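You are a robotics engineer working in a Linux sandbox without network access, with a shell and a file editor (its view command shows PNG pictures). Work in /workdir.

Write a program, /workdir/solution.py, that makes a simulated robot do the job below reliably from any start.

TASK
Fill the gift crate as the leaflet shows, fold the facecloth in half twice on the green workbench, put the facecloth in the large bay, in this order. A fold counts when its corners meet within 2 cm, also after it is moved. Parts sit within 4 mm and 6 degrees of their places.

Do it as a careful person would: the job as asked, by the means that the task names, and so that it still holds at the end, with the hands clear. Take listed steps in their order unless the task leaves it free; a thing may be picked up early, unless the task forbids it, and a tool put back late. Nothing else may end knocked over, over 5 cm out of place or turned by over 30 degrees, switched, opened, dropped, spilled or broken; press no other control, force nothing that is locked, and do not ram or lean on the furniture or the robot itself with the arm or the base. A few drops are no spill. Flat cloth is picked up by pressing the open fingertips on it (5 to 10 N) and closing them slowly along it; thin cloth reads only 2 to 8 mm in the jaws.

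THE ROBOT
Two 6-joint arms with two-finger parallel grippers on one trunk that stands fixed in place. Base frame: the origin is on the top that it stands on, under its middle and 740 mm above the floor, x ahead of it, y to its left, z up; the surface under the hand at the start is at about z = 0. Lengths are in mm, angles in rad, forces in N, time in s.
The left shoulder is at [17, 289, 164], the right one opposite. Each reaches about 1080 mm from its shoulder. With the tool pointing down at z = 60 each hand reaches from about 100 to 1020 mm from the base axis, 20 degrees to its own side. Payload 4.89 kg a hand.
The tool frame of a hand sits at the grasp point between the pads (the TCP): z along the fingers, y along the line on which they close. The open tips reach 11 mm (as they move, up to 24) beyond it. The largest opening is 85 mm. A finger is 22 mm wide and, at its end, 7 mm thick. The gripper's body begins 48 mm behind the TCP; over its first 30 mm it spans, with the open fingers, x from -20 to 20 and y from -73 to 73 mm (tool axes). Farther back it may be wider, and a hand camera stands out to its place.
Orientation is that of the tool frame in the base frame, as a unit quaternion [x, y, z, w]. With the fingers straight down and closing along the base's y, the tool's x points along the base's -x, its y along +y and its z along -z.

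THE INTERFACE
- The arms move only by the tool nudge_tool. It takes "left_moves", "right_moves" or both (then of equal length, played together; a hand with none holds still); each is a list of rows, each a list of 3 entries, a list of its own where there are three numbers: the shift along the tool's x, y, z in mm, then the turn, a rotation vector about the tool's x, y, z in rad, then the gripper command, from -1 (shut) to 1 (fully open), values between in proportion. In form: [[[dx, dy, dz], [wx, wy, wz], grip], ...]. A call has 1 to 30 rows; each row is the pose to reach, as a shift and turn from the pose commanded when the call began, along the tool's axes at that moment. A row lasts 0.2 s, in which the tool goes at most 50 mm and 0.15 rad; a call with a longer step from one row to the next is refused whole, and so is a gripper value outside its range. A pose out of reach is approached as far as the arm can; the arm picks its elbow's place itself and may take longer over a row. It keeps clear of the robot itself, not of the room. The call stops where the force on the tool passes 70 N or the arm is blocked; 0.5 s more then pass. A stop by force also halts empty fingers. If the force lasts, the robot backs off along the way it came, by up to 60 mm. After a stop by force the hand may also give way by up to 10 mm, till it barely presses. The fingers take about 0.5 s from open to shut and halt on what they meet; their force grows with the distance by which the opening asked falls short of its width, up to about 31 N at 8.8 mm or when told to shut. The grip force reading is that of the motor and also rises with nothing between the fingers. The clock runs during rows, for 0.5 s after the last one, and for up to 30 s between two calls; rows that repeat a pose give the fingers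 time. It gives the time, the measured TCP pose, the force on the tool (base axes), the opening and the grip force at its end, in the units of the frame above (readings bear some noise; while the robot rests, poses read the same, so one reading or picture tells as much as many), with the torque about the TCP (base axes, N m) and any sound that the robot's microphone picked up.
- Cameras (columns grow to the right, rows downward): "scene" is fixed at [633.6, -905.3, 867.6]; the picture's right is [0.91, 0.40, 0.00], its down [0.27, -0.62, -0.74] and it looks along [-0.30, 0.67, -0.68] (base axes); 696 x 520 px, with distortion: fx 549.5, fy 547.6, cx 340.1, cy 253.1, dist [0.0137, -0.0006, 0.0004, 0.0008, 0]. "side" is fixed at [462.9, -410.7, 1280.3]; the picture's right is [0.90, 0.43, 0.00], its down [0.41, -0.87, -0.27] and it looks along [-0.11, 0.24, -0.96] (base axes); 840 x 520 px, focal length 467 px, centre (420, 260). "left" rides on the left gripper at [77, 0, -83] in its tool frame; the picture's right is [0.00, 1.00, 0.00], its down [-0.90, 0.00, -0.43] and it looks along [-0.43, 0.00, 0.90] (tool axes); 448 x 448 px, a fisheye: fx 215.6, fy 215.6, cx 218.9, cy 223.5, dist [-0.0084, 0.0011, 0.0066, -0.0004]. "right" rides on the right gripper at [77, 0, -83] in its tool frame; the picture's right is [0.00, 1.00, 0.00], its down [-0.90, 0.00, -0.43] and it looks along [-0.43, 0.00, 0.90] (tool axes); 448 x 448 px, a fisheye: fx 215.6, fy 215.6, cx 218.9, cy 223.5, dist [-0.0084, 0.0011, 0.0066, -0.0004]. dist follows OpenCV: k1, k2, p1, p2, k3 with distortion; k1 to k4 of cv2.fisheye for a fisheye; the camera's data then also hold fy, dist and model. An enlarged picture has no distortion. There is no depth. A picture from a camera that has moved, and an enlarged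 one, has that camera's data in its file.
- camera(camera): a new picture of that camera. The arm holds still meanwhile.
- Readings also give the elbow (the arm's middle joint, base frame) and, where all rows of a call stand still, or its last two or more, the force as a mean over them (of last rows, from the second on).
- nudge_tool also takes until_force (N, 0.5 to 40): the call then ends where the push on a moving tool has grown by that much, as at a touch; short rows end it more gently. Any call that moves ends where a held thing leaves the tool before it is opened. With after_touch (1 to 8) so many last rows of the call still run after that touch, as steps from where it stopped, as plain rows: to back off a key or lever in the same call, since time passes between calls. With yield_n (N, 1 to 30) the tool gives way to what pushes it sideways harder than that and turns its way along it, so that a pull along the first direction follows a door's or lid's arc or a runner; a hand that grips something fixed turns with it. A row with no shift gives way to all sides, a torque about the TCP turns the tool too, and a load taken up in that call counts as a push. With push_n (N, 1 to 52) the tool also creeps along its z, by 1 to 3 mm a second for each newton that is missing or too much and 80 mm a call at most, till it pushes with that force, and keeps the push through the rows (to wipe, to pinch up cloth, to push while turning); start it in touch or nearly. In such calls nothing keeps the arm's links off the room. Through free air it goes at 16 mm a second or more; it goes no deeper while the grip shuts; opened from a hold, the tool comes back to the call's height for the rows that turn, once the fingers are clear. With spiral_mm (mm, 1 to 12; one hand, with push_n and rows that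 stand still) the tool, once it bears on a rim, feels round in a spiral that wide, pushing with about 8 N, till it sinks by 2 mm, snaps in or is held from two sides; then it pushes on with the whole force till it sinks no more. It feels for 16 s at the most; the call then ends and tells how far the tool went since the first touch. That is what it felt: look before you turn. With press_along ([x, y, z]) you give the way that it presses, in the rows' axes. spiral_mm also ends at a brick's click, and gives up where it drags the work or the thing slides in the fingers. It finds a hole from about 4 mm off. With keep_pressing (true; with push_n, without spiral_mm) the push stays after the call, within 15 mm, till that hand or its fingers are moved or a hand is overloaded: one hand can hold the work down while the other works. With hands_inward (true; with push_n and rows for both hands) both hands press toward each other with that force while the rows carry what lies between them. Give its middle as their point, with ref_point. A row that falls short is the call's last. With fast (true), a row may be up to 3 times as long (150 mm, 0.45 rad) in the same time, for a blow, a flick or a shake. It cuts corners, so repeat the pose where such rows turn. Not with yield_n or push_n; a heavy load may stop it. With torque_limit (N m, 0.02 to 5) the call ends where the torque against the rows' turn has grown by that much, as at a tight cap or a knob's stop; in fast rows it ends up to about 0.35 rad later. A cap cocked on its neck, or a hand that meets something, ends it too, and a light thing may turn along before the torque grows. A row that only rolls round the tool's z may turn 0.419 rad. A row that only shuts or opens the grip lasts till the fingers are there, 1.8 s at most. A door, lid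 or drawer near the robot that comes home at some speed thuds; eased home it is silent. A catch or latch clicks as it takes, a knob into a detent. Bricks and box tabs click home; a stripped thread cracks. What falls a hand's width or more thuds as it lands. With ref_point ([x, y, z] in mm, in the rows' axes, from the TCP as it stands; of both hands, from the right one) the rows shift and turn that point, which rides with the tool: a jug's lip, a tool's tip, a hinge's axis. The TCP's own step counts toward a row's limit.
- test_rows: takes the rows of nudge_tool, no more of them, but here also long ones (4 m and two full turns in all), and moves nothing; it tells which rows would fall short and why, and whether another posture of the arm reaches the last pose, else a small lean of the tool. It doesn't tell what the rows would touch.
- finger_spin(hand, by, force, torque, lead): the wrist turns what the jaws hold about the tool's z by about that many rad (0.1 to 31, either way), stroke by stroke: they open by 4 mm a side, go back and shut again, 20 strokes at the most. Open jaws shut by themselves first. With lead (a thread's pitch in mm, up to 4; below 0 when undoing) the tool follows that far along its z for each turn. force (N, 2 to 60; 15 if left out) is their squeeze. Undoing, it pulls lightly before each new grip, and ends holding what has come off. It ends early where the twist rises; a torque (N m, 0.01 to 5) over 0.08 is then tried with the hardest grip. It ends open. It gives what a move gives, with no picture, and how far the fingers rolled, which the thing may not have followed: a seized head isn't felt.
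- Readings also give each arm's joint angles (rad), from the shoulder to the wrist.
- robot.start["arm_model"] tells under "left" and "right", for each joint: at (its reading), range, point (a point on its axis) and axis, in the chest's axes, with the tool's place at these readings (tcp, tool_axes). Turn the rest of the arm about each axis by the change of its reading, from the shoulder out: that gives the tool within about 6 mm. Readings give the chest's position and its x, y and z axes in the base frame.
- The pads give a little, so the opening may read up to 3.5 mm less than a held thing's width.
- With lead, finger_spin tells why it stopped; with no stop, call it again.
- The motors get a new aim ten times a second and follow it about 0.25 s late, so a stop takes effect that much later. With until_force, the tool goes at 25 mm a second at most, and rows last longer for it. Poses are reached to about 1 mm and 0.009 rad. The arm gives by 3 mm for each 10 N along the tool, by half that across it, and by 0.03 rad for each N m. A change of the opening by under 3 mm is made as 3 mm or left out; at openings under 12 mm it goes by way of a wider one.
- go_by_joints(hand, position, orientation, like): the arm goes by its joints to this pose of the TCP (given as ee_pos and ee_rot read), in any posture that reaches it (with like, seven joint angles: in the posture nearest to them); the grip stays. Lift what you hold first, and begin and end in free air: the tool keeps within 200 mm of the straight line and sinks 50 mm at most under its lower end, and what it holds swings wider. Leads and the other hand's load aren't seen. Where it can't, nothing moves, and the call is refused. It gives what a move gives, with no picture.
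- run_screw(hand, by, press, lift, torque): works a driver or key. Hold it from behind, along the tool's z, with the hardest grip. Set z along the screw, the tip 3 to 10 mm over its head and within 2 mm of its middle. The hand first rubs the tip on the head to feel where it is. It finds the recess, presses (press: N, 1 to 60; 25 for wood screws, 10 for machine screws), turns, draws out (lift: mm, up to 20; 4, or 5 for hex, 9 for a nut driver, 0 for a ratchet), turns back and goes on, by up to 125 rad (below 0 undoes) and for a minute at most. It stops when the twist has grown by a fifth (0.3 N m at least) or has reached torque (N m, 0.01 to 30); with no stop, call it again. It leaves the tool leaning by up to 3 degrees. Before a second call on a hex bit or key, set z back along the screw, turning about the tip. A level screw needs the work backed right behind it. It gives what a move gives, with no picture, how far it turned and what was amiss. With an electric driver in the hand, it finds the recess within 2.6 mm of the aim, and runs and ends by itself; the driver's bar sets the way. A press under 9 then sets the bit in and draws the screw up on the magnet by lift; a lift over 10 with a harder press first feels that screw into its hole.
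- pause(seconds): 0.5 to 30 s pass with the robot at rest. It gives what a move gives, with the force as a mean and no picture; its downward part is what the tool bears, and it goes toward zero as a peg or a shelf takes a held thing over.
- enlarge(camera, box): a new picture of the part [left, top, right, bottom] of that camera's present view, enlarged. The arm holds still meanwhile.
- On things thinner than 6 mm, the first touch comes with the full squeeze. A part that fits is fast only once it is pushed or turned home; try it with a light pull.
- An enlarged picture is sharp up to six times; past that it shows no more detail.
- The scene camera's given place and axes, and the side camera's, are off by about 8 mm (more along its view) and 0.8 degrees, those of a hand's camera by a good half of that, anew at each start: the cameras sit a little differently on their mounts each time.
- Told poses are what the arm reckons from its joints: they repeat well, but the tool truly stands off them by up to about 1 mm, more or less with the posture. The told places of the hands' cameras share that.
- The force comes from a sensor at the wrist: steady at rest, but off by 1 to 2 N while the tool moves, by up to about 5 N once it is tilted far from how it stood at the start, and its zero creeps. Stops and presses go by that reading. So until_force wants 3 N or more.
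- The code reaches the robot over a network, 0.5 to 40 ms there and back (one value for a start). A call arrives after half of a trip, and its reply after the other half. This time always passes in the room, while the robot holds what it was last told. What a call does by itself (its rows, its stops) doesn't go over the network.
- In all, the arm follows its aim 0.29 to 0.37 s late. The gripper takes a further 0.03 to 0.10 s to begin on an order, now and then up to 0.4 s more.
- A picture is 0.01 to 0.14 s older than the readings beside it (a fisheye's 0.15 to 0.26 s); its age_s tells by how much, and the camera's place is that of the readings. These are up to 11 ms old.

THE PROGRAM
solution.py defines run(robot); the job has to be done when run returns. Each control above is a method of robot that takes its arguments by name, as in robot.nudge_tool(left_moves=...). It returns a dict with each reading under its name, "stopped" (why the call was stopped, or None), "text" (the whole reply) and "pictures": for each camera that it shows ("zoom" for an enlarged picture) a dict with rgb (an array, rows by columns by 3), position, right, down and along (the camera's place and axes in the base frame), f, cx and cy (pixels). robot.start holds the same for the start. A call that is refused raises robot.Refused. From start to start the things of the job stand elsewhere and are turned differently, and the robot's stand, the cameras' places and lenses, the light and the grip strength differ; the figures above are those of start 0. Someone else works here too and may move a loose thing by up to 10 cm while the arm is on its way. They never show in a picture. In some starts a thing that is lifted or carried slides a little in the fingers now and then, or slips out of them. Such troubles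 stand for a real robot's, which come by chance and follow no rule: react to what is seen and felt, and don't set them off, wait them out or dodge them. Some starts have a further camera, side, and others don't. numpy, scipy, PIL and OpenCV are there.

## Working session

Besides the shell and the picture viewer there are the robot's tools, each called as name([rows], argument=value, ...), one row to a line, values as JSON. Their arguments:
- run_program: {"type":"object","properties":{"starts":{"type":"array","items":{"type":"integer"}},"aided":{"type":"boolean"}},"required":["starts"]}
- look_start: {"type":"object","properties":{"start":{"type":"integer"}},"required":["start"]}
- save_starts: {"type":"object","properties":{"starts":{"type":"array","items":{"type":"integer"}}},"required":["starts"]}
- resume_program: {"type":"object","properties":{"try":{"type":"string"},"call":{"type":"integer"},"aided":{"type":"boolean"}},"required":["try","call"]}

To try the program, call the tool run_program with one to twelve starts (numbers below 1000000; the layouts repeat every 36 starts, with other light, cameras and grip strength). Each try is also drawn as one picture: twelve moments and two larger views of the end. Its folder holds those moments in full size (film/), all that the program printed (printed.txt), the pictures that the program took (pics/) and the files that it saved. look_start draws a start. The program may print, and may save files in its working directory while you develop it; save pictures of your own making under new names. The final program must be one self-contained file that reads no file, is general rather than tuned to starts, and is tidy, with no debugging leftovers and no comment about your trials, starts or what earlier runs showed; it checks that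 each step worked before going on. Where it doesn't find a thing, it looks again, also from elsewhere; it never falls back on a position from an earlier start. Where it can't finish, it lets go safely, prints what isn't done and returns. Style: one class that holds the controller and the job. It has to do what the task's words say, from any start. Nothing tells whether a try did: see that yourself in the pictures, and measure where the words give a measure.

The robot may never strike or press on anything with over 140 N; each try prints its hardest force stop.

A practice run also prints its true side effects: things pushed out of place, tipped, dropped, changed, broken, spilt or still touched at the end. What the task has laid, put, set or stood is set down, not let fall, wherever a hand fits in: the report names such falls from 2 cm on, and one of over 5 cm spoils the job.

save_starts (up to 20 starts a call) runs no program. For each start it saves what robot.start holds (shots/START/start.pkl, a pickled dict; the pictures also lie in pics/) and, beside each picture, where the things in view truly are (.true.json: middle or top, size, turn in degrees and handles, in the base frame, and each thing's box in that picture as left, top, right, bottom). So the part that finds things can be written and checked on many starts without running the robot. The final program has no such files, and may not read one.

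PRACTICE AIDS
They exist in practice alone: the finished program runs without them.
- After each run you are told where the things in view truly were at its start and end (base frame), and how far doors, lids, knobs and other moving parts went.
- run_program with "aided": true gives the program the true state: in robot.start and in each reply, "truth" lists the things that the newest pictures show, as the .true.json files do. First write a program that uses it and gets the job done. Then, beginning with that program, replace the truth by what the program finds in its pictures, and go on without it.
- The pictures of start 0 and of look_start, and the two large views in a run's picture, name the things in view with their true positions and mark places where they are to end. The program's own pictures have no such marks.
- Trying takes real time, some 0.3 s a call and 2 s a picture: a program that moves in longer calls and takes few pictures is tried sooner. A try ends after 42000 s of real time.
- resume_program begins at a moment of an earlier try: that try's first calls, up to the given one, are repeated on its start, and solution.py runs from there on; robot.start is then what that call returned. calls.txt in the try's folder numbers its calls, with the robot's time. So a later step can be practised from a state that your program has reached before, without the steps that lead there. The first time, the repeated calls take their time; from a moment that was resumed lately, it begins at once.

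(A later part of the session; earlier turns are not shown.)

```bash
cd /workdir && cat parts/20_camera.py parts/25_fit.py
```

```text
    # ------------------------------------------------------------------ cameras

    def lens_in_tool(self, hand):
        """The told place and axes of a hand's camera in its tool frame."""
        place, axes = self.tool(hand)
        view = self.as_view(self.robot.start["pictures"][hand], hand)
        return axes.T @ (view["place"] - place), axes.T @ view["axes"]

    @staticmethod
    def as_view(picture, camera):
        axes = Rotation.from_matrix(np.array([picture["right"], picture["down"], picture["along"]]).T).as_matrix()
        return {"rgb": np.asarray(picture["rgb"]), "camera": camera, "axes": axes,
                "place": np.array(picture["position"], float), "model": picture.get("model"),
                "f": np.array([picture["f"], picture.get("fy", picture["f"])]),
                "middle": np.array([picture["cx"], picture["cy"]]) - 0.5, "dist": picture.get("dist")}

    def eye(self, view):
        """Place and axes of a view's camera, with what is known of its mount's error."""
        mount = self.mount.get(view["camera"], np.zeros(6))
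        return view["place"] + view["axes"] @ mount[:3], view["axes"] @ self.turn(mount[3:])

    def project(self, view, points):
        """Pixels of points; those behind the camera come to lie far outside the picture."""
        place, axes = self.eye(view)
        local = (np.asarray(points, float) - place) @ axes
        depth = np.maximum(local[..., 2:], 1e-3)
        flat = local[..., :2] / depth
        if view["model"] == "fisheye":
            radius = np.maximum(np.linalg.norm(flat, axis=-1, keepdims=True), 1e-9)
            angle = np.arctan(radius)
            flat = flat / radius * angle * np.polyval([*view["dist"][::-1], 1.0], angle**2)
        return np.clip(view["middle"] + view["f"] * flat, -1e4, 1e4)

    def rays(self, view, pixels):
        flat = (np.asarray(pixels, float) - view["middle"]) / view["f"]
        if view["model"] == "fisheye":
            radius = np.maximum(np.linalg.norm(flat, axis=-1, keepdims=True), 1e-9)
            angle = radius / np.polyval([*view["dist"][::-1], 1.0], radius**2)
            flat = flat / radius * np.tan(np.minimum(angle, 1.5))
        return np.concatenate([flat, np.ones_like(flat[..., :1])], axis=-1) @ self.eye(view)[1].T

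    def on_level(self, view, pixels, z):
        """Where the rays of these pixels meet the level z."""
        place, rays = self.eye(view)[0], self.rays(view, pixels)
        return place + rays * ((z - place[2]) / np.minimum(rays[..., 2:], -1e-3))

    @staticmethod
    def sample(image, pixels, outside=0.0):
        """Bilinear values of an image at any array of pixels."""
        flat = np.asarray(pixels, np.float32).reshape(-1, 2)
        padded = np.zeros((-(-len(flat) // 1024) * 1024, 2), np.float32)
        padded[:len(flat)] = flat
        values = cv2.remap(image, padded.reshape(-1, 1024, 2), None, cv2.INTER_LINEAR, borderValue=(outside,) * 4)
        return values.reshape((-1,) + image.shape[2:])[:len(flat)].reshape(np.shape(pixels)[:-1] + image.shape[2:])

    def look(self, hand, points=None, margin=0.0):
        """A picture of a hand's camera: the whole view, or enlarged to these points and a margin round them."""
        if points is None:
            view = self.as_view(self.call("camera", camera=hand)["pictures"][hand], hand)
        else:
            view = self.as_view(self.call("enlarge", camera=hand, box=self.box_round(hand, points, margin))
                                ["pictures"]["zoom"], hand)
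        view["tool"], view["gap"] = self.tool(hand), self.opening(hand)
        return view

    def lens_view(self, hand, place, axes):
        """What is known of a hand camera's view, were the tool to stand there."""
        return dict(self.as_view(self.robot.start["pictures"][hand], hand), place=place + axes @ self.lens[hand][0],
                    axes=axes @ self.lens[hand][1], tool=(place, axes), gap=self.gap[hand])

    def box_round(self, hand, points, margin):
        lens = self.lens_view(hand, *self.tool(hand))
        place, axes = self.eye(lens)
        around = np.atleast_2d(points)[:, None, :] + margin * np.r_[np.eye(3), -np.eye(3)]
        local = (around.reshape(-1, 3) - place) @ axes
        flat = local[:, :2] / np.maximum(local[:, 2:], 1.0)
        half = np.clip(np.ptp(flat, axis=0).max() / 2, 0.14, 1.1)
        middle = np.clip((flat.min(axis=0) + flat.max(axis=0)) / 2, half - [1.3, 1.5], [1.3, 1.5] - half)
        corners = np.array([[*(middle + half * np.array(signs)), 1.0] for signs in itertools.product((-1, 1), repeat=2)])
        pixels = self.project(lens, place + corners @ axes.T)
        box = [pixels[:2, 0].max(), pixels[::2, 1].max(), pixels[2:, 0].min(), pixels[1::2, 1].min()]
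        return [int(np.clip(round(value), 0, lens["rgb"].shape[0])) for value in box]

    def over(self, hand, point, height, yaw=0.0, pitch=0.0):
        """The pose with the camera this high over a point; a pitch turns the camera towards straight down."""
        pose = self.at(point, height, yaw, self.lean_to(-self.heading(yaw), pitch))
        return self.shifted(pose, -self.axes(pose) @ self.lens[hand][0])

    def vantage(self, hand, eyes, points, yaws=None, beside=()):
        """A pose with the camera at one of the eyes that sees the points and keeps clear, also of these poses of the other arm."""
        points, best = np.atleast_2d(points), (-np.inf, None)
        for rank, eye in enumerate(np.asarray(eyes, float)):
            sight = self.unit(points.mean(axis=0) - eye)
            lean = self.lean_to(sight, np.arccos(-sight[2])) if yaws is None else (0.0, 0.0)
            for yaw in np.arange(0.0, 2 * np.pi, np.pi / 4) if yaws is None else yaws:
                pose = self.at(eye, None, yaw, lean)
                pose = self.shifted(pose, -self.axes(pose) @ self.lens[hand][0])
                pose[5] = self.wrap(yaw, self.outward(hand, pose))
                room = self.clearance(hand, pose)
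                if room > 5.0:
                    room = min([room] + [self.arms_apart({hand: pose, self.other(hand): other}) - 20.0 for other in beside])
                    seen = self.visible(self.lens_view(hand, pose[:3], self.axes(pose)), points).mean()
                    merit = min(room, 35.0) + 80.0 * seen - 2.0 * abs(pose[5] - self.pose(hand)[5]) - 3.0 * rank
                    if room > 5.0 and merit > best[0]:
                        best = (merit, pose)
        return best[1]

    def look_from(self, hand, eyes, points, margin, yaws=None):
        """An enlarged view of points from one of the eyes, as a list: empty if the hand can't get to any."""
        pose = self.vantage(hand, eyes, points, yaws)
        if pose is None:
            return []
        self.travel(hand, pose, gap=FULL_GAP)
        return [self.look(hand, points, margin)]

    # ------------------------------------------------------------------ colours

    def balance(self, view):
        """Take a camera's colour cast from the green of the bench."""
        logs = np.log(cv2.GaussianBlur(view["rgb"].astype(np.float32), (0, 0), 0.8) + 8.0)
        red, blue = logs[..., 0] - logs[..., 1], logs[..., 2] - logs[..., 1]
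        green = (abs(red + 0.27) < 0.18) & (abs(blue + 0.16) < 0.28) & (logs[..., 1] > 4.55)
        if green.mean() > 0.02:
            self.gain[view["camera"]] = np.exp([-0.23 - np.median(red[green]), 0.0, -0.14 - np.median(blue[green])])

    @staticmethod
    def ramp(values, low, high):
        return np.clip((values - low) / (high - low), 0.0, 1.0)

    def shade(self, view, colour):
        """Per pixel, from 0 to 1, how well it matches a colour."""
        if "hsv" not in view:
            view["smooth"] = cv2.GaussianBlur(view["rgb"].astype(np.float32), (0, 0), 0.7)
            balanced = view["smooth"] * (self.gain[view["camera"]] / 255.0).astype(np.float32)
            view["hsv"] = cv2.split(cv2.cvtColor(balanced, cv2.COLOR_RGB2HSV))
        if colour not in view:
            hue, saturation, value = view["hsv"]
            middle, spread, least = COLOURS[colour]
            if colour in ("wood", "brown"):
                hue = hue - 4.0 * self.ramp(saturation, 0.6, 1.0)
            match = self.ramp(abs(self.wrap(hue, middle, 360.0) - middle), spread + 2.0, spread - 2.0)
            match = match * self.ramp(saturation, least - 0.05, least + 0.05) * self.ramp(value, 0.05, 0.13)
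            if colour == "white":
                match = self.ramp(saturation, 0.27, 0.19) * self.ramp(value, 0.3, 0.45)
            elif colour == "orange":
                match = match * self.ramp(saturation + value, 1.3, 1.42)
            elif colour == "brown":
                match = match * self.ramp(saturation + value, 1.48, 1.36)
            view[colour] = match.astype(np.float32)
        return view[colour]

    # ------------------------------------------------------------------ fitting shapes to pictures

    @staticmethod
    def box(half, middle=(0.0, 0.0, 0.0)):
        return np.array(list(itertools.product((-1.0, 1.0), repeat=3))) * half + middle

    @staticmethod
    def rings(profile):
        angles = np.linspace(0.0, 2 * np.pi, 36, endpoint=False)
        return np.concatenate([np.c_[radius * np.cos(angles), radius * np.sin(angles), np.full(36, z)]
                               for z, radius in profile])

    def shape(self, kind):
        """A thing as convex solids in its own frame, each with its colour."""
        if kind == "crate":
            return [(self.box(CRATE_HALF, (0.0, 0.0, CRATE_HALF[2])), "wood")]
        if kind == "leaflet":
            return [(np.array([[x, y, z] for x, z in LEAFLET_FACE for y in (-LEAFLET_HALF, LEAFLET_HALF)]), "white")]
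        if kind in DIVIDERS:
            return [(self.box(DIVIDERS[kind]), "brown")]
        radius, shoulder, neck, cap_radius, height = BOTTLES[kind]
        body = [(0.0, radius - 1.5), (1.5, radius), (shoulder, radius),
                ((shoulder + neck) / 2, 0.7 * radius + 0.3 * cap_radius), (neck, cap_radius)]
        cap = [(neck, cap_radius), (height - 0.8, cap_radius), (height, cap_radius - 0.8)]
        return [(self.rings(body) - UP * height / 2, kind), (self.rings(cap) - UP * height / 2, "white")]

    def thing(self, kind, place, axes):
        return {"kind": kind, "place": np.array(place, float), "axes": np.array(axes, float), "support": 0.0}

    @staticmethod
    def placed(thing, points):
        return thing["place"] + np.asarray(points, float) @ thing["axes"].T

    def corners(self, thing):
        return self.placed(thing, np.concatenate([points for points, _ in self.shape(thing["kind"])]))

    def visible(self, view, points):
        """Which points lie inside the picture and are not hidden by the gripper."""
        pixels = self.project(view, points)
        seen = np.all((pixels > 3.0) & (pixels < np.array(view["rgb"].shape[1::-1]) - 4.0), axis=-1)
        place, axes = view["tool"]
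        origin, ways = (self.eye(view)[0] - place) @ axes, (points - self.eye(view)[0]) @ axes + 1e-9
        for middle, half in self.hand_boxes(view["gap"]):
            cuts = (np.array([np.subtract(middle, half) - 3.0, np.add(middle, half) + 3.0]) - origin) / ways[..., None, :]
            enter, leave = cuts.min(axis=-2).max(axis=-1), cuts.max(axis=-2).min(axis=-1)
            seen &= (enter > leave) | (enter > 1.0) | (leave < 0.0)
        return seen

    def silhouette(self, view, thing, points):
        """Points along the outline of a solid, in its own frame, with the outward normals in the picture."""
        pixels = self.project(view, self.placed(thing, points))
        hull = cv2.convexHull(pixels.astype(np.float32), returnPoints=False)[:, 0]
        starts, ends = points[hull], points[np.roll(hull, -1)]
        lengths = np.linalg.norm(ends - starts, axis=1)
        counts = np.where(lengths > 6.0, np.ceil(np.sqrt(lengths) * 2.5), np.where(lengths > 3.7, 4, 1)).astype(int)
        edges = np.repeat(np.arange(len(hull)), counts)
        shares = np.concatenate([(np.arange(count) + 1.0) / (count + 1.0) for count in counts])[:, None]
        own = starts[edges] + shares * (ends - starts)[edges]
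        along = (self.project(view, self.placed(thing, own + 0.01 * (ends - starts)[edges]))
                 - self.project(view, self.placed(thing, own)))
        normals = along[:, ::-1] * [1.0, -1.0] / np.maximum(np.linalg.norm(along, axis=1, keepdims=True), 1e-9)
        return own, normals

    def find_edges(self, view, thing, reach):
        """For points of a thing's outline the nearby edges in a picture, as far as reach to either side."""
        solids, found = self.shape(thing["kind"]), []
        scale = np.linalg.norm(thing["place"] - self.eye(view)[0]) / view["f"][0]
        offsets = np.arange(-np.ceil(reach / scale) - 4.0, np.ceil(reach / scale) + 4.1, 0.5)
        for index, (points, colour) in enumerate(solids):
            own, normals = self.silhouette(view, thing, points)
            pixels = self.project(view, self.placed(thing, own))
            keep = self.visible(view, self.placed(thing, own)) & (self.placed(thing, own)[:, 2] > thing.get("hidden below", -np.inf))
            if len(solids) > 1:
                cover = cv2.convexHull(self.project(view, self.placed(thing, solids[1 - index][0])).astype(np.float32))
                covered = np.array([cv2.pointPolygonTest(cover, pixel, True) > -1.5 for pixel in pixels.tolist()])
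                cap_in_front = (self.eye(view)[0] - thing["place"]) @ thing["axes"][:, 2] > solids[1][0][:, 2].min()
                keep &= ~covered | (cap_in_front and index == 1)
            if not keep.any():
                continue
            own, normals, pixels = own[keep], normals[keep], pixels[keep]
            lines = pixels[:, None] + offsets[:, None] * normals[:, None]
            match = ndimage.uniform_filter1d(self.sample(self.shade(view, colour), lines), 4, axis=1)
            slope = np.linalg.norm(ndimage.gaussian_filter1d(self.sample(view["smooth"], lines), 1.2, axis=1, order=1), axis=2)
            inside = np.maximum(match[:, 4:-12], match[:, 1:-15])
            step = inside * (1.0 - (0.4 if colour == "white" else 0.9) * match[:, 14:-2])
            peak = (slope[:, 8:-8] >= slope[:, 7:-9]) & (slope[:, 8:-8] >= slope[:, 9:-7])
            score = step * np.sqrt(np.minimum(slope[:, 8:-8] / 8.0, 1.0)) * (0.3 + 0.7 * peak)
            best = (score * (1.0 - 0.35 * abs(offsets[8:-8]) / offsets[-9])).argmax(axis=1)
            rows = np.arange(len(best))
            before, top, after = (slope[rows, best + 8 + k] for k in (-1, 0, 1))
            shift = offsets[best + 8] + np.clip(0.25 * (after - before) / np.maximum(2 * top - before - after, 1e-3), -0.25, 0.25)
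            found.append((own, normals, pixels + shift[:, None] * normals, score[rows, best], shift))
        if not found:
            return None
        own, normals, targets, weights, shifts = (np.concatenate(column) for column in zip(*found))
        return {"view": view, "own": own, "normals": normals, "targets": targets, "weights": weights,
                "shifts": shifts, "scale": scale}

    def fit(self, thing, views, reach=12.0, slack=None, calibrate=None):
        """The thing moved onto its outlines in the views; with calibrate, that hand's camera is set right too.

        slack tells how freely it may shift along and turn about the base's axes.
        Its support is the share of the outline that lies on a matching edge.
        """
        slack = np.r_[SLACK_FREE if slack is None else slack, 0.4, MOUNT_SLACK if calibrate else []]
        values = np.r_[np.zeros(7), self.mount[calibrate] if calibrate else []]
        moved = dict(thing)

        def misses(values, edges):
            moved.update(place=thing["place"] + values[:3], axes=self.turn(values[3:6]) @ thing["axes"])
            if calibrate:
                self.mount[calibrate] = values[7:]
            return np.concatenate([(np.sum((self.project(e["view"], self.placed(moved, e["own"])) - e["targets"])
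                                           * e["normals"], axis=1) + values[6]) * e["scale"] for e in edges])

        while True:
            edges = [e for e in (self.find_edges(view, moved, reach) for view in views) if e]
            if not edges:
                return dict(thing, support=0.0)
            if reach < 1.0:
                break
            trust = np.concatenate([self.ramp(e["weights"], 0.1, 0.6) / (0.3 + e["scale"] + reach / 4)**2 for e in edges])
            steps = np.diag(np.minimum(slack, 1.0) * 1e-3)
            slopes = np.array([(misses(values + step, edges) - misses(values - step, edges)) / (2 * step.max()) for step in steps]).T
            for _ in range(4):
                miss = misses(values, edges)
                weights = trust / (1.0 + (miss / (0.15 + reach / 5))**2)
                values = values - np.linalg.solve(slopes.T @ (weights[:, None] * slopes) + np.diag(slack**-2.0),
                                                  slopes.T @ (weights * miss) + values / slack**2)
            misses(values, edges)
            reach *= 0.65
        good = np.concatenate([(e["weights"] > 0.3) & (abs(e["shifts"]) < 0.8 + 0.6 / e["scale"]) for e in edges])
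        return dict(moved, support=good.sum() / (len(good) + 4.0), swell=values[6])
```

```bash
cd /workdir && cat parts/27_find.py parts/30_scene.py
```

```text
    # ------------------------------------------------------------------ finding things

    def evidence(self, views, points, colour):
        """How well points match a colour, as a mean over the views; nan where none shows them."""
        total, count = 0.0, 0.0
        for view in views:
            seen = self.visible(view, points)
            total = total + seen * self.sample(self.shade(view, colour), self.project(view, points))
            count = count + seen
        return np.where(count > 0, total / np.maximum(count, 1), np.nan)

    def search_level(self, kind, views, region, probes):
        """The best level pose of a large thing, by probes (points, colour, weight) on and around it."""
        places = np.array(list(itertools.product(np.arange(*region[0], 16.0), np.arange(*region[1], 16.0), [0.0])))
        found = []
        for yaw in np.arange(-0.6, 0.61, 0.1):
            axes = self.turn(UP * yaw)
            scores = sum(weight * np.nan_to_num(self.evidence(views, places[:, None] + points @ axes.T, colour), nan=0.4).mean(axis=1)
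                         for points, colour, weight in probes)
            found.append((scores.max(), self.thing(kind, places[scores.argmax()], axes)))
        found.sort(key=lambda entry: -entry[0])
        return max((self.fit(thing, views, 24.0, SLACK_COARSE) for _, thing in found[:3]), key=lambda thing: thing["support"])

    def find_crate(self, views):
        ring = np.array([[x, y, 0.0] for x in np.linspace(-1, 1, 5) for y in np.linspace(-1, 1, 5) if max(abs(x), abs(y)) == 1])
        probes = [(ring * 113.0 + UP * 40.0, "wood", 1.0), (ring * 60.0, "wood", 0.5), (ring * 145.0 + UP * 30.0, "wood", -1.0)]
        return self.search_level("crate", views, ((330.0, 720.0), (-330.0, 260.0)), probes)

    def find_leaflet(self, views):
        (front, _), (back, top) = LEAFLET_FACE
        across, rise = np.linspace(-195.0, 195.0, 9), np.linspace(0.03, 0.95, 5)

        def face(spots):
            return np.array([[front + (back - front) * share, y, top * share] for y, share in spots])

        inside = face([(y, share) for y in across for share in rise[[0, -1]]] + [(y, share) for y in across[[0, -1]] for share in rise])
        beside = face([(y, share) for y in (-230.0, 230.0) for share in rise / 2])
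        before = np.array([[front + 14.0, y, 0.0] for y in across])
        probes = [(inside, "white", 1.0), (inside, "bench", -1.0), (beside, "bench", 0.7), (before, "bench", 0.7)]
        return self.search_level("leaflet", views, ((60.0, 400.0), (-330.0, 260.0)), probes)

    def blobs(self, view, colour, least, most):
        """Patches of a colour over the bench, of an area between these: their pixels, the largest first."""
        mask = cv2.morphologyEx((self.shade(view, colour) > 0.5).astype(np.uint8), cv2.MORPH_CLOSE, np.ones((3, 3)))
        count, labels, stats, _ = cv2.connectedComponentsWithStats(mask)
        found = []
        for label in sorted(range(1, count), key=lambda label: -stats[label, 4])[:12]:
            pixels = np.argwhere(labels == label)[:, ::-1]
            point = self.on_level(view, pixels.mean(axis=0), 25.0)
            area = len(pixels) * ((point - self.eye(view)[0]) @ view["axes"][:, 2] / view["f"][0])**2
            if least < area < most and 80.0 < point[0] < 860.0 and abs(point[1]) < 780.0:
                found.append(pixels)
        return found

    def overlap(self, thing, views):
        """How well a thing's colours fill its outlines and stop at them, from -1 to 1."""
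        inside, around = [], []
        for view in views:
            for points, colour in self.shape(thing["kind"]):
                middle = points.mean(axis=0)
                own, normals = self.silhouette(view, thing, points)
                own, normals = (values[self.visible(view, self.placed(thing, own))] for values in (own, normals))
                if len(own):
                    shade = self.shade(view, colour)
                    inside.append(self.sample(shade, self.project(view, self.placed(thing, middle + 0.7 * (own - middle)))))
                    if colour != "white":
                        around.append(self.sample(shade, self.project(view, self.placed(thing, own)) + 4.0 * normals))
        if not around:
            return -1.0
        return float(np.concatenate(inside).mean() - np.concatenate(around).mean())

    def find_bottle(self, kind, views):
        """The bottle of a colour, standing or lying; None if the views don't show it."""
        radius, shoulder, _, _, height = BOTTLES[kind]
        standing, lying = [], []
        for view in views:
            for pixels in self.blobs(view, kind, 100.0, 9000.0)[:3]:
                for z, flip in itertools.product(np.linspace(0.0, shoulder + 8.0, 6), (0.0, np.pi)):
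                    place = self.on_level(view, pixels.mean(axis=0), z + flip / np.pi * (height - shoulder))
                    standing.append(self.thing(kind, [*place[:2], height / 2 + 3.0], self.turn([flip, 0.0, 0.0])))
                for yaw, z in itertools.product(np.arange(0.0, 2 * np.pi, np.pi / 8), (radius + 3.0, radius + CRATE_RIM)):
                    axes = self.turn(UP * yaw) @ self.turn([0.0, np.pi / 2, 0.0])
                    place = self.on_level(view, pixels.mean(axis=0), z) + axes[:, 2] * (height - shoulder) * 0.4
                    lying.append(self.thing(kind, place, axes))
        fits = [self.fit(guess, views, 12.0) for guesses in (standing, lying)
                for guess in sorted(guesses, key=lambda guess: -self.overlap(guess, views))[:4]]
        return max((thing for thing in fits if thing["support"] > 0.45 and self.rests(thing)),
                   key=lambda thing: thing["support"] + 0.5 * self.overlap(thing, views), default=None)

    def rests(self, thing):
        return -12.0 < self.corners(thing)[:, 2].min() < CRATE_RIM + 15.0

    def divider_guesses(self, views):
        """Standing and lying dividers wherever the views agree on something brown."""
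        grid = np.stack(np.meshgrid(np.arange(100.0, 820.0, 2.5), np.arange(-720.0, 420.0, 2.5), [0.0], indexing="ij"), axis=-1)[:, :, 0]
        maps = [np.nan_to_num(self.evidence(views, grid + UP * z, "brown")) for z in (6.0, 18.0, 25.0, 32.0)]
        guesses = []
        for footprint, height, tilt in ((np.mean(maps[1:], axis=0), 22.0, 0.0), (maps[0], 7.0, np.pi / 2)):
            for threshold in (0.4, 0.7):
                labels, count = ndimage.label(ndimage.gaussian_filter(footprint, 0.7) > threshold, np.ones((3, 3)))
                for label in range(1, count + 1):
                    points = grid[labels == label, :2].astype(np.float32)
                    if len(points) < 10:
                        continue
                    middle, sides, angle = cv2.minAreaRect(points)
                    yaw = np.radians(angle) + (np.pi / 2 if sides[1] > sides[0] else 0.0)
                    if 25.0 < max(sides) < 300.0 and min(sides) < 70.0 and (min(sides) > 20.0 or not tilt):
                        kind = "long" if max(sides) > 100.0 else "short"
                        spare = max(DIVIDERS[kind][0] - max(sides) / 2 - 10.0, 0.0)
                        for slide, swing in itertools.product({-spare, 0.0, spare}, {0.0, tilt * (kind == "short")}):
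                            guesses.append(self.thing(kind, np.r_[middle, height] + slide * self.heading(yaw),
                                                      self.turn(UP * (yaw + swing)) @ self.turn([tilt, 0.0, 0.0])))
        return guesses

    def find_dividers(self, views):
        """All dividers that the views show, the surest first."""
        fits = [self.fit(guess, views, 9.0) for guess in self.divider_guesses(views) if self.overlap(guess, views) > 0.1]
        found = []
        for thing in sorted(fits, key=lambda thing: -thing["support"] - self.overlap(thing, views) - 0.3 * (thing["kind"] == "long")):
            if thing["support"] > 0.5 and self.rests(thing) and not any(self.inside(other, thing["place"], 19.0) for other in found):
                found.append(thing)
        return found

    def inside(self, thing, point, margin):
        own = np.concatenate([points for points, _ in self.shape(thing["kind"])])
        local = (point - thing["place"]) @ thing["axes"]
        return bool(np.all((local > own.min(axis=0) - margin) & (local < own.max(axis=0) + margin)))

    # ------------------------------------------------------------------ knowing the scene

    def surface(self, kind):
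        """Points all over a thing, in its own frame."""
        def grid(*spans):
            return np.array(list(itertools.product(*spans)))

        if kind == "crate":
            points = grid(np.linspace(-1.0, 1.0, 43), np.linspace(-1.0, 1.0, 44), (10.0, 25.0, CRATE_RIM)) * [*CRATE_HALF[:2], 1.0]
            return points[np.any(np.abs(points[:, :2]) > np.array(CRATE_HALF[:2]) - 7.0, axis=1)]
        if kind == "leaflet":
            return np.array([[x, y, z] for x, z in np.linspace(*LEAFLET_FACE, 21) for y in np.linspace(-LEAFLET_HALF, LEAFLET_HALF, 29)])
        if kind in DIVIDERS:
            length, thickness, height = DIVIDERS[kind]
            return grid(np.linspace(-length, length, int(length / 3)), (-thickness, thickness), np.linspace(-height, height, 5))
        radius, shoulder, neck, cap_radius, height = BOTTLES[kind]
        levels = np.linspace(0.0, height, 14)
        return self.rings(zip(levels - height / 2, np.interp(levels, (shoulder, neck), (radius, cap_radius))))[::2]

    def note(self, name, thing):
        """Remember where a thing is, or with None that it is there no more."""
        if thing is None:
            self.things.pop(name, None)
            self.obstacles.pop(name, None)
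            return
        self.things[name] = thing
        self.obstacles[name] = self.placed(thing, self.surface(thing["kind"]))
        if name == "crate":
            for step in self.seated:
                self.obstacles[step] = self.placed(self.goal(step), self.surface(step[0]))

    def goal(self, step, lift=0.0):
        """A part at its place in the crate, or so much above it."""
        kind, x, y, yaw = step
        half_height = DIVIDERS[kind][2] if kind in DIVIDERS else BOTTLES[kind][4] / 2
        crate = self.things["crate"]
        return self.thing(kind, self.placed(crate, [x, y, CRATE_FLOOR + half_height + lift]), crate["axes"] @ self.turn(UP * yaw))

    @staticmethod
    def patch(middle, half_x, half_y):
        return np.array([[x, y, 0.0] for x in (-half_x, 0.0, half_x) for y in (-half_y, 0.0, half_y)]) + middle

    def rim(self):
        return self.placed(self.things["crate"], self.patch(UP * CRATE_RIM, *CRATE_HALF[:2]))

    def overview(self):
        """Find crate and leaflet from high above, from one place after another."""
        for hand, eye in (("left", (490.0, 120.0)), ("left", (600.0, -20.0)), ("right", (520.0, -250.0)), ("left", (450.0, 300.0))):
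            pose = self.pose(hand)
            self.go(hand, self.at(pose, max(pose[2], 430.0), pose[5]))
            self.travel(hand, self.over(hand, eye, 540.0, 0.0, 0.3), gap=FULL_GAP)
            view = self.look(hand)
            self.balance(view)
            for name, find in (("crate", self.find_crate), ("leaflet", self.find_leaflet)):
                if name not in self.things:
                    thing = find([view])
                    self.note(name, thing if thing["support"] > 0.45 else None)
            if "crate" in self.things and "leaflet" in self.things:
                return
        raise RuntimeError("the crate and the leaflet were not both found")

    def find_crate_again(self, hand):
        eyes = [self.things["crate"]["place"] + [30.0, y, 560.0] for y in (0.0, -80.0, 80.0)]
        for view in self.look_from(hand, eyes, self.rim(), 170.0):
            crate = self.find_crate([view])
            if crate["support"] > 0.45:
                self.note("crate", crate)
                return
        self.note("crate", None)
        self.overview()

    def calibrate(self, hand):
        """Find how a hand's camera truly sits, from views of the crate that all have to agree."""
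        side = 1.0 if hand == "left" else -1.0
        for _ in range(3):
            views = []
            for x, y, z, yaw in ((-30.0, 150.0, 470.0, 0.2), (70.0, -110.0, 430.0, -1.4), (20.0, 0.0, 270.0, -2.9),
                                 (10.0, 30.0, 260.0, -1.5), (0.0, 0.0, 265.0, 0.1), (10.0, 40.0, 330.0, 1.2)):
                eyes = [self.things["crate"]["place"] + [x + out, side * y, z + rise] for rise in (0.0, 50.0) for out in (0.0, 50.0)]
                views += self.look_from(hand, eyes, self.rim(), 25.0, [side * yaw, side * yaw * 0.8])
            self.mount[hand] = np.zeros(6)
            crate = self.fit(self.things["crate"], views, 20.0, SLACK_LEVEL, calibrate=hand)
            if len(views) > 3 and min(self.fit(crate, [view], 1.5, SLACK_LEVEL)["support"] for view in views) > 0.5:
                self.note("crate", crate)
                return
            self.mount[hand] = np.zeros(6)
            self.find_crate_again(hand)
        raise RuntimeError(f"the {hand} camera could not be checked against the crate")

    def measure_leaflet(self, hand):
        for reach in (20.0, None):
            leaflet = self.things["leaflet"]
            eyes = [self.placed(leaflet, [x, y, 560.0]) for x in (260.0, 340.0) for y in (0.0, 100.0, -100.0)]
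            views = self.look_from(hand, eyes, self.corners(leaflet), 25.0 if reach else 130.0)
            leaflet = self.fit(leaflet, views, reach, SLACK_COARSE) if reach or not views else self.find_leaflet(views)
            if leaflet["support"] > 0.5:
                self.note("leaflet", leaflet)
                return

    def survey(self, everywhere=False):
        """Find the parts that are still loose: on the right of the crate, or all over the bench."""
        crate = self.things["crate"]["place"]
        right = self.patch([470.0, crate[1] - 330.0, 20.0], 290.0, 230.0)
        stations = [("right", right, (360.0, -60.0)), ("right", right, (610.0, 70.0)), ("right", right, (560.0, -130.0))]
        if everywhere:
            middle = self.patch([500.0, crate[1], 20.0], 260.0, 260.0)
            stations += [("right", right, (420.0, 90.0)), ("right", middle, (460.0, -100.0)), ("left", middle, (620.0, 30.0)),
                         ("left", middle, (450.0, 130.0))]
        views = []
        for hand, points, (x, y) in stations:
            eyes = [[x + out, points[4, 1] + y - aside, z] for z in (540.0, 480.0) for aside in (0.0, 80.0) for out in (0.0, -60.0)]
            views += self.look_from(hand, eyes, points, 20.0)
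        for name in self.loose():
            self.note(name, None)
        wanted = [step[0] for step in STEPS if step not in self.seated]
        found = [self.find_bottle(kind, views) for kind in wanted if kind in BOTTLES]
        if any(kind in DIVIDERS for kind in wanted):
            found += [thing for thing in self.find_dividers(views)
                      if not any(self.inside(self.goal(step), thing["place"], 8.0) for step in self.seated)]
        for number, thing in enumerate(found):
            if thing and thing["kind"] in wanted:
                wanted.remove(thing["kind"])
                self.note(f"{thing['kind']} {number}", thing)
        if wanted and not everywhere:
            self.survey(everywhere=True)

    def loose(self, kind=None):
        return [name for name, thing in self.things.items()
                if name not in ("crate", "leaflet") and kind in (None, thing["kind"])]
```

```bash
cd /workdir && cat parts/35_parts.py
```

```text
    # ------------------------------------------------------------------ taking parts

    def grips(self, thing):
        """The ways to hold a part: place and axes of the tool in the part's frame, its width there, a merit."""
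        kind, (x, y, z), ways = thing["kind"], np.eye(3), []
        if kind in DIVIDERS:
            length, thickness, height = DIVIDERS[kind]
            for sign in (1.0, -1.0):
                for along in (0.0, 50.0, -50.0, 100.0, -100.0) if kind == "long" else (0.0,):
                    ways.append((along * x + sign * (height - 22.0) * z, -sign * z, y, 2 * thickness, -abs(along) / 10))
                if kind == "long":
                    ways += [(along * x + sign * (thickness + 0.4) * y, -sign * y, x, 11.0, -15.0) for along in (75.0, -75.0)]
                else:
                    ways.append((-sign * (thickness - 0.7) * y, -sign * y, x, 2 * length, -15.0))
                    ways.append((sign * (length - 20.0) * x, -sign * x, y, 2 * thickness, -15.0))
        else:
            radius, _, neck, cap_radius, height = BOTTLES[kind]
            for angle in np.arange(0.0, np.pi, np.pi / 8):
                ways.append(((height / 2 - min(height - neck - 0.5, 17.0)) * z, -z, self.heading(angle), 2 * cap_radius, 0.0))
                ways.append(((18.0 - height / 2) * z, z, self.heading(angle), 2 * radius, -15.0))
            down = self.unit(-thing["axes"][2] * [1.0, 1.0, 0.0] + [1e-6, 0.0, 0.0])
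            for foot, swing in itertools.product((0.25, 0.15, 0.4), (0.0, 0.3, -0.3)):
                way = self.turn(swing * z) @ down
                ways.append(((foot - 0.5) * height * z + 8.0 * way, way, np.cross(z, way), 2 * radius,
                             -15.0 - 20.0 * abs(foot - 0.25) - 10.0 * abs(swing)))
        return [{"place": tips - self.tip_reach(width) * way, "axes": np.c_[np.cross(sign * across, way), sign * across, way],
                 "width": width, "merit": merit} for tips, way, across, width, merit in ways for sign in (1.0, -1.0)]

    def grip_pose(self, hand, thing, grip):
        return self.pose_of(hand, self.placed(thing, grip["place"]), thing["axes"] @ grip["axes"])

    def backed(self, pose, distance):
        return self.shifted(pose, -distance * self.axes(pose)[:, 2])

    def plan_pick(self, name, hands=HANDS[::-1]):
        """The best hand, grip and opening for a loose part, and how much room they leave."""
        thing, best = self.things[name], {"room": -1000.0, "merit": -np.inf}
        for hand, grip in itertools.product(hands, self.grips(thing)):
            pose = self.grip_pose(hand, thing, grip)
            if np.linalg.norm(pose[3:5]) > 0.75:
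                continue
            for spare in (24.0, 12.0):
                room = min(self.clearance(hand, self.backed(pose, back), grip["width"] + spare, (name,)) for back in (0.0, 40.0, 85.0))
                merit = (3.0 * min(room, 8.0) + 0.3 * min(room, 30.0) + grip["merit"] + 0.4 * spare - 10.0 * np.linalg.norm(pose[3:5])
                         - 1.5 * abs(pose[5] - self.outward(hand, pose)) - np.linalg.norm(pose[:3] - self.base(hand)) / 50.0)
                if merit > best["merit"]:
                    best = dict(grip, hand=hand, gap=grip["width"] + spare, room=room, merit=merit)
                if room > 8.0 or room < -100.0:
                    break
        return best

    def pick(self, kind):
        """Look closely at a loose part of this kind, take it and lift it. Gives the hand that holds it."""
        if not self.loose(kind):
            self.survey()
        if not self.loose(kind):
            raise RuntimeError(f"the {NAMES[kind]} was not found")
        name = max(self.loose(kind), key=lambda name: self.plan_pick(name)["merit"])
        self.make_room([name])
        plan, thing = self.plan_pick(name), self.things[name]
        if plan["room"] < -2.0:
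            self.note(name, None)
            raise RuntimeError(f"there is no room to take the {NAMES[kind]}")
        hand = plan["hand"]
        pose = self.grip_pose(hand, thing, plan)
        level = 310.0 if kind == "long" else 250.0
        eyes = [np.r_[thing["place"][:2], level + rise] for rise in (0.0, 60.0)]
        views = self.look_from(hand, eyes, self.corners(thing), 35.0, [pose[5], pose[5] + 1.57, pose[5] - 1.57])
        for last in (False, True):
            if last:
                self.travel(hand, self.backed(self.grip_pose(hand, thing, plan), 85.0), gap=plan["gap"])
                views.append(self.look(hand, self.corners(thing), 20.0))
            if views:
                thing = self.fit(thing, views, 6.0 if last else 12.0, SLACK_NEAR)
                if self.fit(thing, views[-1:], 1.5, SLACK_FIXED)["support"] < 0.45:
                    self.note(name, None)
                    self.survey()
                    raise RuntimeError(f"the {NAMES[kind]} is no longer where it was seen")
                self.note(name, thing)
        pose = self.grip_pose(hand, thing, plan)
        self.take(hand, thing, plan, pose)
        self.note(name, None)
        self.go(hand, self.shifted(self.pose(hand), UP * 25.0), step=8.0)
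        self.go(hand, self.shifted(self.pose(hand), UP * 85.0), step=25.0)
        self.check_hold(hand)
        return hand

    def take(self, hand, thing, grip, pose):
        """Close in on a thing and shut the fingers on it."""
        self.go(hand, self.backed(pose, grip.get("depth", 34.0)), step=25.0)
        if self.corners(thing)[:, 2].max() < 35.0 and thing["kind"] in DIVIDERS:
            self.move(hand, self.backed(pose, -8.0), step=2.5, until_force=4.0)
            self.back_off(hand, 0.5)
            missed = np.linalg.norm(self.pose(hand)[:3] - pose[:3]) > 6.0
        else:
            missed = not self.move(hand, pose, step=5.0, until_force=5.0) and np.linalg.norm(self.pose(hand)[:3] - pose[:3]) > 5.0
        if missed:
            raise RuntimeError(f"the fingers met something on their way to the {NAMES[thing['kind']]}")
        self.set_gap(hand, max(grip["width"] - 4.0, 0.0), rows=3)
        self.set_gap(hand, 0.0)
        if not grip["width"] - 4.5 < self.opening(hand) < grip["width"] + 3.0 or self.opening(hand) < 1.0:
            self.set_gap(hand, grip["gap"])
            raise RuntimeError(f"the fingers did not get the {NAMES[thing['kind']]}")
        place, axes = self.tool(hand)
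        self.held[hand] = dict(self.thing(thing["kind"], (thing["place"] - place) @ axes * [1.0, 0.0, 1.0], axes.T @ thing["axes"]),
                               width=self.opening(hand))

    def back_off(self, hand, distance):
        """From a touch, back along the tool till it presses no more, and that much farther."""
        pressing = max(-np.dot(self.now[hand + "_force"], self.tool(hand)[1][:, 2]), 0.0)
        self.move(hand, self.backed(self.pose(hand), distance + min(0.03 * pressing, 1.0)))

    def check_hold(self, hand):
        held = self.held[hand]
        if self.opening(hand) < max(held["width"] - 8.0, min(0.4 * held["width"], 1.2)):
            self.held[hand] = None
            raise RuntimeError(f"the {NAMES[held['kind']]} slipped out of the fingers")

    def carried(self, hand, pose=None):
        """The held thing in the base frame, with the tool where it is or at a pose."""
        place, axes = self.tool(hand) if pose is None else (pose[:3], self.axes(pose))
        held = self.held[hand]
        return dict(held, place=place + axes @ held["place"], axes=axes @ held["axes"])

    def note_carried(self, hand, thing):
        place, axes = self.tool(hand)
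        self.held[hand].update(place=(thing["place"] - place) @ axes, axes=axes.T @ thing["axes"])

    def holding_pose(self, hand, place, axes):
        """The pose of the tool that brings its held thing to this place and these axes."""
        tool_axes = axes @ self.held[hand]["axes"].T
        return self.pose_of(hand, place - tool_axes @ self.held[hand]["place"], tool_axes)

    def let_go(self, hand, spare=14.0, back=70.0):
        self.gap[hand] = max(self.opening(hand) - 2.0, 0.0)
        self.set_gap(hand, min(self.opening(hand) + spare, FULL_GAP), rows=3)
        self.held[hand] = None
        self.go(hand, self.backed(self.pose(hand), back), step=18.0)

    # ------------------------------------------------------------------ turning a part upright

    def plan_hand_over(self, giver):
        """Poses of both hands at which the other one can take the held part by its top."""
        taker, held, best = self.other(giver), self.held[giver], {"merit": -np.inf}
        grips = [grip for grip in self.grips(held) if grip["merit"] == 0.0]
        across = held["axes"].T[:, 1]
        if held["kind"] in BOTTLES:
            grips = sorted(grips, key=lambda grip: -abs(grip["axes"][:, 1] @ across))[:2]
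        middle = self.things["crate"]["place"][1]
        leans = [(0.0, 0.0)] + [self.lean_to(self.heading(way), angle) for angle in (0.5, 0.8, 1.2, 1.57) for way in np.arange(8) * np.pi / 4]
        for grip, lean, yaw, x in itertools.product(grips, leans, np.arange(8) * np.pi / 4, (560.0, 480.0)):
            taking = self.at([x, middle - 40.0, 300.0], None, yaw, lean)
            taking[5] = self.wrap(yaw, self.outward(taker, taking))
            axes = self.axes(taking) @ grip["axes"].T
            giving = self.holding_pose(giver, taking[:3] - axes @ grip["place"], axes)
            ease = -sum(8.0 * (pose[3:5] @ pose[3:5]) + 2.0 * abs(pose[5] - self.outward(hand, pose))
                        for hand, pose in ((giver, giving), (taker, taking)))
            if ease + 40.0 < best["merit"]:
                continue
            room = min(self.clearance(giver, giving), self.clearance(taker, taking), self.clearance(taker, self.backed(taking, 90.0)))
            if room > 15.0:
                room = min(room, self.arms_apart({giver: giving, taker: taking}, 40.0, fingers=False))
                if room > 5.0 and min(room, 40.0) + ease > best["merit"]:
                    best = dict(grip, merit=min(room, 40.0) + ease, giving=giving, gap=grip["width"] + 30.0)
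        return best

    def hand_over(self, giver):
        """Pass a part that was taken lying to the other hand, which takes it by its top."""
        taker, plan = self.other(giver), self.plan_hand_over(giver)
        if "giving" not in plan:
            raise RuntimeError("the hands cannot reach each other")
        self.park(taker)
        self.travel(giver, plan["giving"])
        self.check_hold(giver)
        self.travel(taker, self.backed(self.grip_pose(taker, self.carried(giver), plan), 110.0), gap=plan["gap"])
        views = [self.look(hand, self.corners(self.carried(giver)), 25.0) for hand in HANDS]
        thing = self.fit(self.carried(giver), views, 14.0, SLACK_FREE)
        if thing["support"] > 0.35:
            self.note_carried(giver, thing)
        thing = self.carried(giver)
        self.take(taker, thing, plan, self.grip_pose(taker, thing, plan))
        self.let_go(giver, 20.0, 90.0)
        self.check_hold(taker)
        self.park(giver)
        return taker

    # ------------------------------------------------------------------ seating parts

    def seating_pose(self, hand, step, way, lift=0.0):
        """The pose that holds the part at its place, or so much above it, in one of its alike ways round."""
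        goal, held = self.goal(step, lift), self.held[hand]
        if step[0] in BOTTLES:
            across = self.bearing(held["axes"][1])
            axes = goal["axes"] @ self.turn(UP * ((0.0, np.pi, 0.5, np.pi - 0.5)[way] - across))
        else:
            axes = goal["axes"] @ np.diag([(1, 1, 1), (-1, -1, 1), (1, -1, -1), (-1, 1, -1)][way])
        return self.holding_pose(hand, goal["place"], axes)

    def plan_seating(self, hand, step):
        """The best way round for the held part; None if this hold allows none."""
        best = (-np.inf, None)
        for way in range(4):
            pose = self.seating_pose(hand, step, way)
            room = min(self.clearance(hand, self.shifted(pose, UP * lift), self.opening(hand) + 12.0, load=False) for lift in (0.0, 60.0, 120.0))
            merit = min(room, 6.0) - 2.0 * abs(pose[5] - self.outward(hand, pose)) - 3.0 * (way > 1)
            if room > 0.5 and np.linalg.norm(pose[3:5]) < 0.8 and merit > best[0]:
                best = (merit, way)
        return best[1]

    def post_watcher(self, hand, step, way):
        """Bring the other hand to where its camera sees the crate and the part over it from the side."""
        watcher, place = self.other(hand), self.goal(step, 30.0)["place"]
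        side = 1.0 if watcher == "left" else -1.0
        eyes = [place + 290.0 * self.heading(side * angle) + UP * height for height in (220.0, 290.0) for angle in (0.9, 1.15, 0.65, 1.45)]
        beside = [self.seating_pose(hand, step, way, lift) for lift in (0.0, 70.0, 150.0)]
        pose = self.vantage(watcher, eyes, np.r_[self.rim(), [place + UP * 60.0] * 6], beside=beside)
        if pose is None:
            raise RuntimeError("there is no place to watch the crate from")
        if np.abs((self.pose(watcher) - pose) * [1, 1, 1, 100, 100, 100]).max() > 5.0:
            self.travel(watcher, pose, gap=FULL_GAP)

    def aligned_views(self, hand, points):
        """Views of both hands on the crate and these points, the other hand's made to agree with this one's on the crate."""
        views, crates = [], []
        for looker in (hand, self.other(hand)):
            views.append(self.look(looker, np.r_[self.rim(), points], 15.0))
            crates.append(self.fit(self.things["crate"], views[-1:], 10.0, SLACK_COARSE))
        if min(crate["support"] for crate in crates) < 0.4:
            crates[1] = self.find_crate(views[1:])
            crates[0] = self.fit(crates[1], views[:1], 10.0, SLACK_COARSE)
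            if min(crate["support"] for crate in crates) < 0.4:
                self.go(hand, self.shifted(self.pose(hand), UP * 100.0))
                self.park(hand)
                self.find_crate_again(self.other(hand))
                raise RuntimeError("the crate is no longer where it was seen")
        swing = crates[0]["axes"] @ crates[1]["axes"].T
        shift = crates[0]["place"] - swing @ crates[1]["place"]
        views[1].update(place=shift + swing @ views[1]["place"], axes=swing @ views[1]["axes"],
                        tool=(shift + swing @ views[1]["tool"][0], swing @ views[1]["tool"][1]))
        self.note("crate", crates[0])
        return views

    def measure_carried(self, hand):
        """See how the held part stands to the crate."""
        self.check_hold(hand)
        thing = self.carried(hand)
        views = self.aligned_views(hand, self.corners(thing))
        fits = [self.fit(thing, views, 6.0, SLACK_NEAR)]
        if fits[0]["support"] < 0.75:
            place, axes = self.tool(hand)
            for sag, swing in itertools.product((0.0, 9.0), (0.0, 0.15, -0.15, 0.35, -0.35)):
                swung = self.turn(swing * axes[:, 1])
                guess = dict(thing, place=place + swung @ (thing["place"] - place) - sag * UP, axes=swung @ thing["axes"])
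                fits.append(self.fit(guess, views, 12.0, SLACK_FREE))
        thing = max(fits, key=lambda thing: thing["support"])
        if thing["support"] < 0.35:
            raise RuntimeError(f"the {NAMES[thing['kind']]} cannot be made out in the fingers")
        self.note_carried(hand, thing)

    def seat(self, hand, step, way):
        """Line the held part up over its place, lower it to the crate's floor and let go."""
        kind, low = step[0], CRATE_RIM - CRATE_FLOOR + 4.0
        self.post_watcher(hand, step, way)
        self.travel(hand, self.seating_pose(hand, step, way, 115.0 if kind in BOTTLES else 75.0))
        self.measure_carried(hand)
        for attempt in range(4):
            for _ in range(4):
                goal = self.seating_pose(hand, step, way, low)
                self.go_exactly(hand, self.at(goal, max(goal[2], self.pose(hand)[2] - 5.0), goal[5], goal[3:5]), step=20.0)
                self.go_exactly(hand, goal, step=20.0)
                self.measure_carried(hand)
                goal = self.seating_pose(hand, step, way, low)
                miss = np.abs(self.corners(self.carried(hand, goal)) - self.corners(self.carried(hand))).max()
                if miss < 1.5:
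                    break
            self.go_exactly(hand, goal)
            if self.lower(hand, step, way, attempt):
                break
            self.go(hand, self.shifted(self.pose(hand), UP * (goal[2] + 4.0 - self.pose(hand)[2])), step=10.0)
            self.measure_carried(hand)
        else:
            raise RuntimeError(f"the {NAMES[kind]} does not go into its place")
        self.let_go(hand, 12.0, 100.0)

    def lower(self, hand, step, way, attempt):
        """Lower the part till it touches; True if that is on the crate's floor."""
        floor = self.seating_pose(hand, step, way)

        def above_floor():
            return self.pose(hand)[2] - floor[2]

        free = self.move(hand, self.shifted(self.pose(hand), -13.0 * UP), step=1.5, until_force=4.0)
        if not free and attempt and step[0] in DIVIDERS:
            self.call("nudge_tool", **{hand + "_moves": [self.row(hand)] * 3}, push_n=8.0, spiral_mm=2.5, press_along=list(-self.tool(hand)[1][2]))
            free = above_floor() < CRATE_RIM - CRATE_FLOOR - 6.0
        if free:
            self.move(hand, self.shifted(self.pose(hand), -(above_floor() + 5.0) * UP), step=2.5, until_force=6.0)
        return above_floor() < 2.5

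    def in_place(self, hand, step):
        """Whether a part that has been let go is seen at its place."""
        goal = dict(self.goal(step), **{"hidden below": CRATE_RIM - 2.0})
        views = self.aligned_views(hand, self.corners(goal))
        goal.update(self.goal(step))
        thing = self.fit(goal, views, 5.0, SLACK_NEAR)
        top = UP * (goal["place"][2] - CRATE_FLOOR - self.things["crate"]["place"][2])
        return thing["support"] > 0.3 and np.abs(self.placed(thing, top) - self.placed(goal, top)).max() < 3.5

    def fill(self, step):
        """Get one part into its place."""
        for _ in range(6):
            try:
                hand = next((hand for hand in HANDS if self.held[hand]), None) or self.pick(step[0])
                if self.plan_seating(hand, step) is None:
                    hand = self.hand_over(hand)
                way = self.plan_seating(hand, step)
                if way is None:
                    raise RuntimeError(f"the {NAMES[step[0]]} cannot be held over its place")
                self.seat(hand, step, way)
                if not self.in_place(hand, step):
                    raise RuntimeError(f"the {NAMES[step[0]]} is not seen in its place")
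                self.seated.append(step)
                self.note("crate", self.things["crate"])
                return
            except RuntimeError as trouble:
                self.recover(trouble)
        raise RuntimeError(f"the {NAMES[step[0]]} is not in its place")

    def recover(self, trouble):
        """After a step that went wrong: see what the hands still hold, and lift them clear."""
        print("Trying again:", trouble)
        for hand in HANDS:
            try:
                if self.held[hand]:
                    self.check_hold(hand)
            except RuntimeError:
                pass
            pose = self.pose(hand)
            if pose[2] < 170.0:
                self.move(hand, self.backed(pose, 40.0), self.at(self.backed(pose, 40.0), 200.0, pose[5], pose[3:5]), step=20.0)

    # ------------------------------------------------------------------ the leaflet

    def make_room(self, names):
        """Slide the leaflet aside if it stands in the way of the arm that has to take these parts."""
        def room():
            return min(self.plan_pick(name)["room"] for name in names)

        leaflet, before = self.things["leaflet"], room()
        if before > 5.0:
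            return
        self.note("leaflet", None)
        wanted = min(room(), 14.0) - 0.5
        shifts = sorted(itertools.product((0.0, -25.0, 25.0), np.arange(30.0, 200.0, 20.0)), key=lambda shift: np.hypot(*shift))
        for shift in shifts if wanted > before else ():
            self.note("leaflet", dict(leaflet, place=leaflet["place"] + [*shift, 0.0]))
            if self.leaflet_fits(leaflet, shift) and room() > wanted:
                self.note("leaflet", leaflet)
                if self.slide_leaflet(np.r_[shift, 0.0]):
                    return
        self.note("leaflet", leaflet)

    def leaflet_fits(self, leaflet, shift):
        """Whether the leaflet's foot meets nothing on its way."""
        others = np.concatenate([cloud for name, cloud in self.obstacles.items() if name != "leaflet"])

        def apart(share):
            local = (others[others[:, 2] < 45.0] - leaflet["place"] - share * np.r_[shift, 0.0]) @ leaflet["axes"]
            return (np.abs(local[:, :2]) - [LEAFLET_FACE[0][0], LEAFLET_HALF]).max(axis=1).min()

        return min(apart(share) for share in (0.25, 0.5, 0.75, 1.0)) > min(apart(0.0) - 2.0, 10.0)

    def slide_leaflet(self, shift):
        """Take the leaflet by its top edge and slide it over the bench. False if neither hand can."""
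        leaflet, best = self.things["leaflet"], (6.0, None)
        (front, foot), (back, top) = LEAFLET_FACE
        down = self.unit([front - back, 0.0, foot - top])
        normal = np.cross(down, [0.0, 1.0, 0.0])
        for hand, y, swing, sign in itertools.product(HANDS, np.arange(-180.0, 181.0, 45.0), (0.0, 0.5, -0.5), (1.0, -1.0)):
            way = self.turn(swing * normal) @ down
            grip = {"place": np.array([back, y, top]) + 24.0 * down - 24.0 * way, "axes": np.c_[np.cross(sign * normal, way), sign * normal, way]}
            pose = self.grip_pose(hand, leaflet, grip)
            rooms = [self.clearance(hand, self.backed(pose, distance), only_arm=True) for distance in (0.0, 80.0)]
            self.note("leaflet", dict(leaflet, place=leaflet["place"] + shift))
            rooms += [self.clearance(hand, self.backed(self.shifted(pose, shift), distance), only_arm=True) for distance in (0.0, 80.0)]
            self.note("leaflet", leaflet)
            merit = min(*rooms, 22.0) - abs(y) / 60.0 - 4.0 * abs(swing) - abs(pose[5] - self.outward(hand, pose))
            if merit > best[0]:
                best = (merit, (hand, pose))
        if best[1] is None:
            return False
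        hand, pose = best[1]
        self.travel(hand, self.backed(pose, 80.0), gap=50.0)
        self.go(hand, pose, step=15.0)
        self.set_gap(hand, 0.0, rows=6)
        pose = self.pose(hand)
        self.move(hand, self.shifted(pose, UP * 1.5), self.shifted(pose, shift + UP * 1.5), self.shifted(pose, shift), step=10.0)
        self.note("leaflet", dict(leaflet, place=leaflet["place"] + self.pose(hand)[:3] * [1, 1, 0] - pose[:3] * [1, 1, 0]))
        self.set_gap(hand, 40.0, rows=3)
        self.go(hand, self.backed(self.pose(hand), 80.0), step=20.0)
        self.measure_leaflet(hand)
        return True
```

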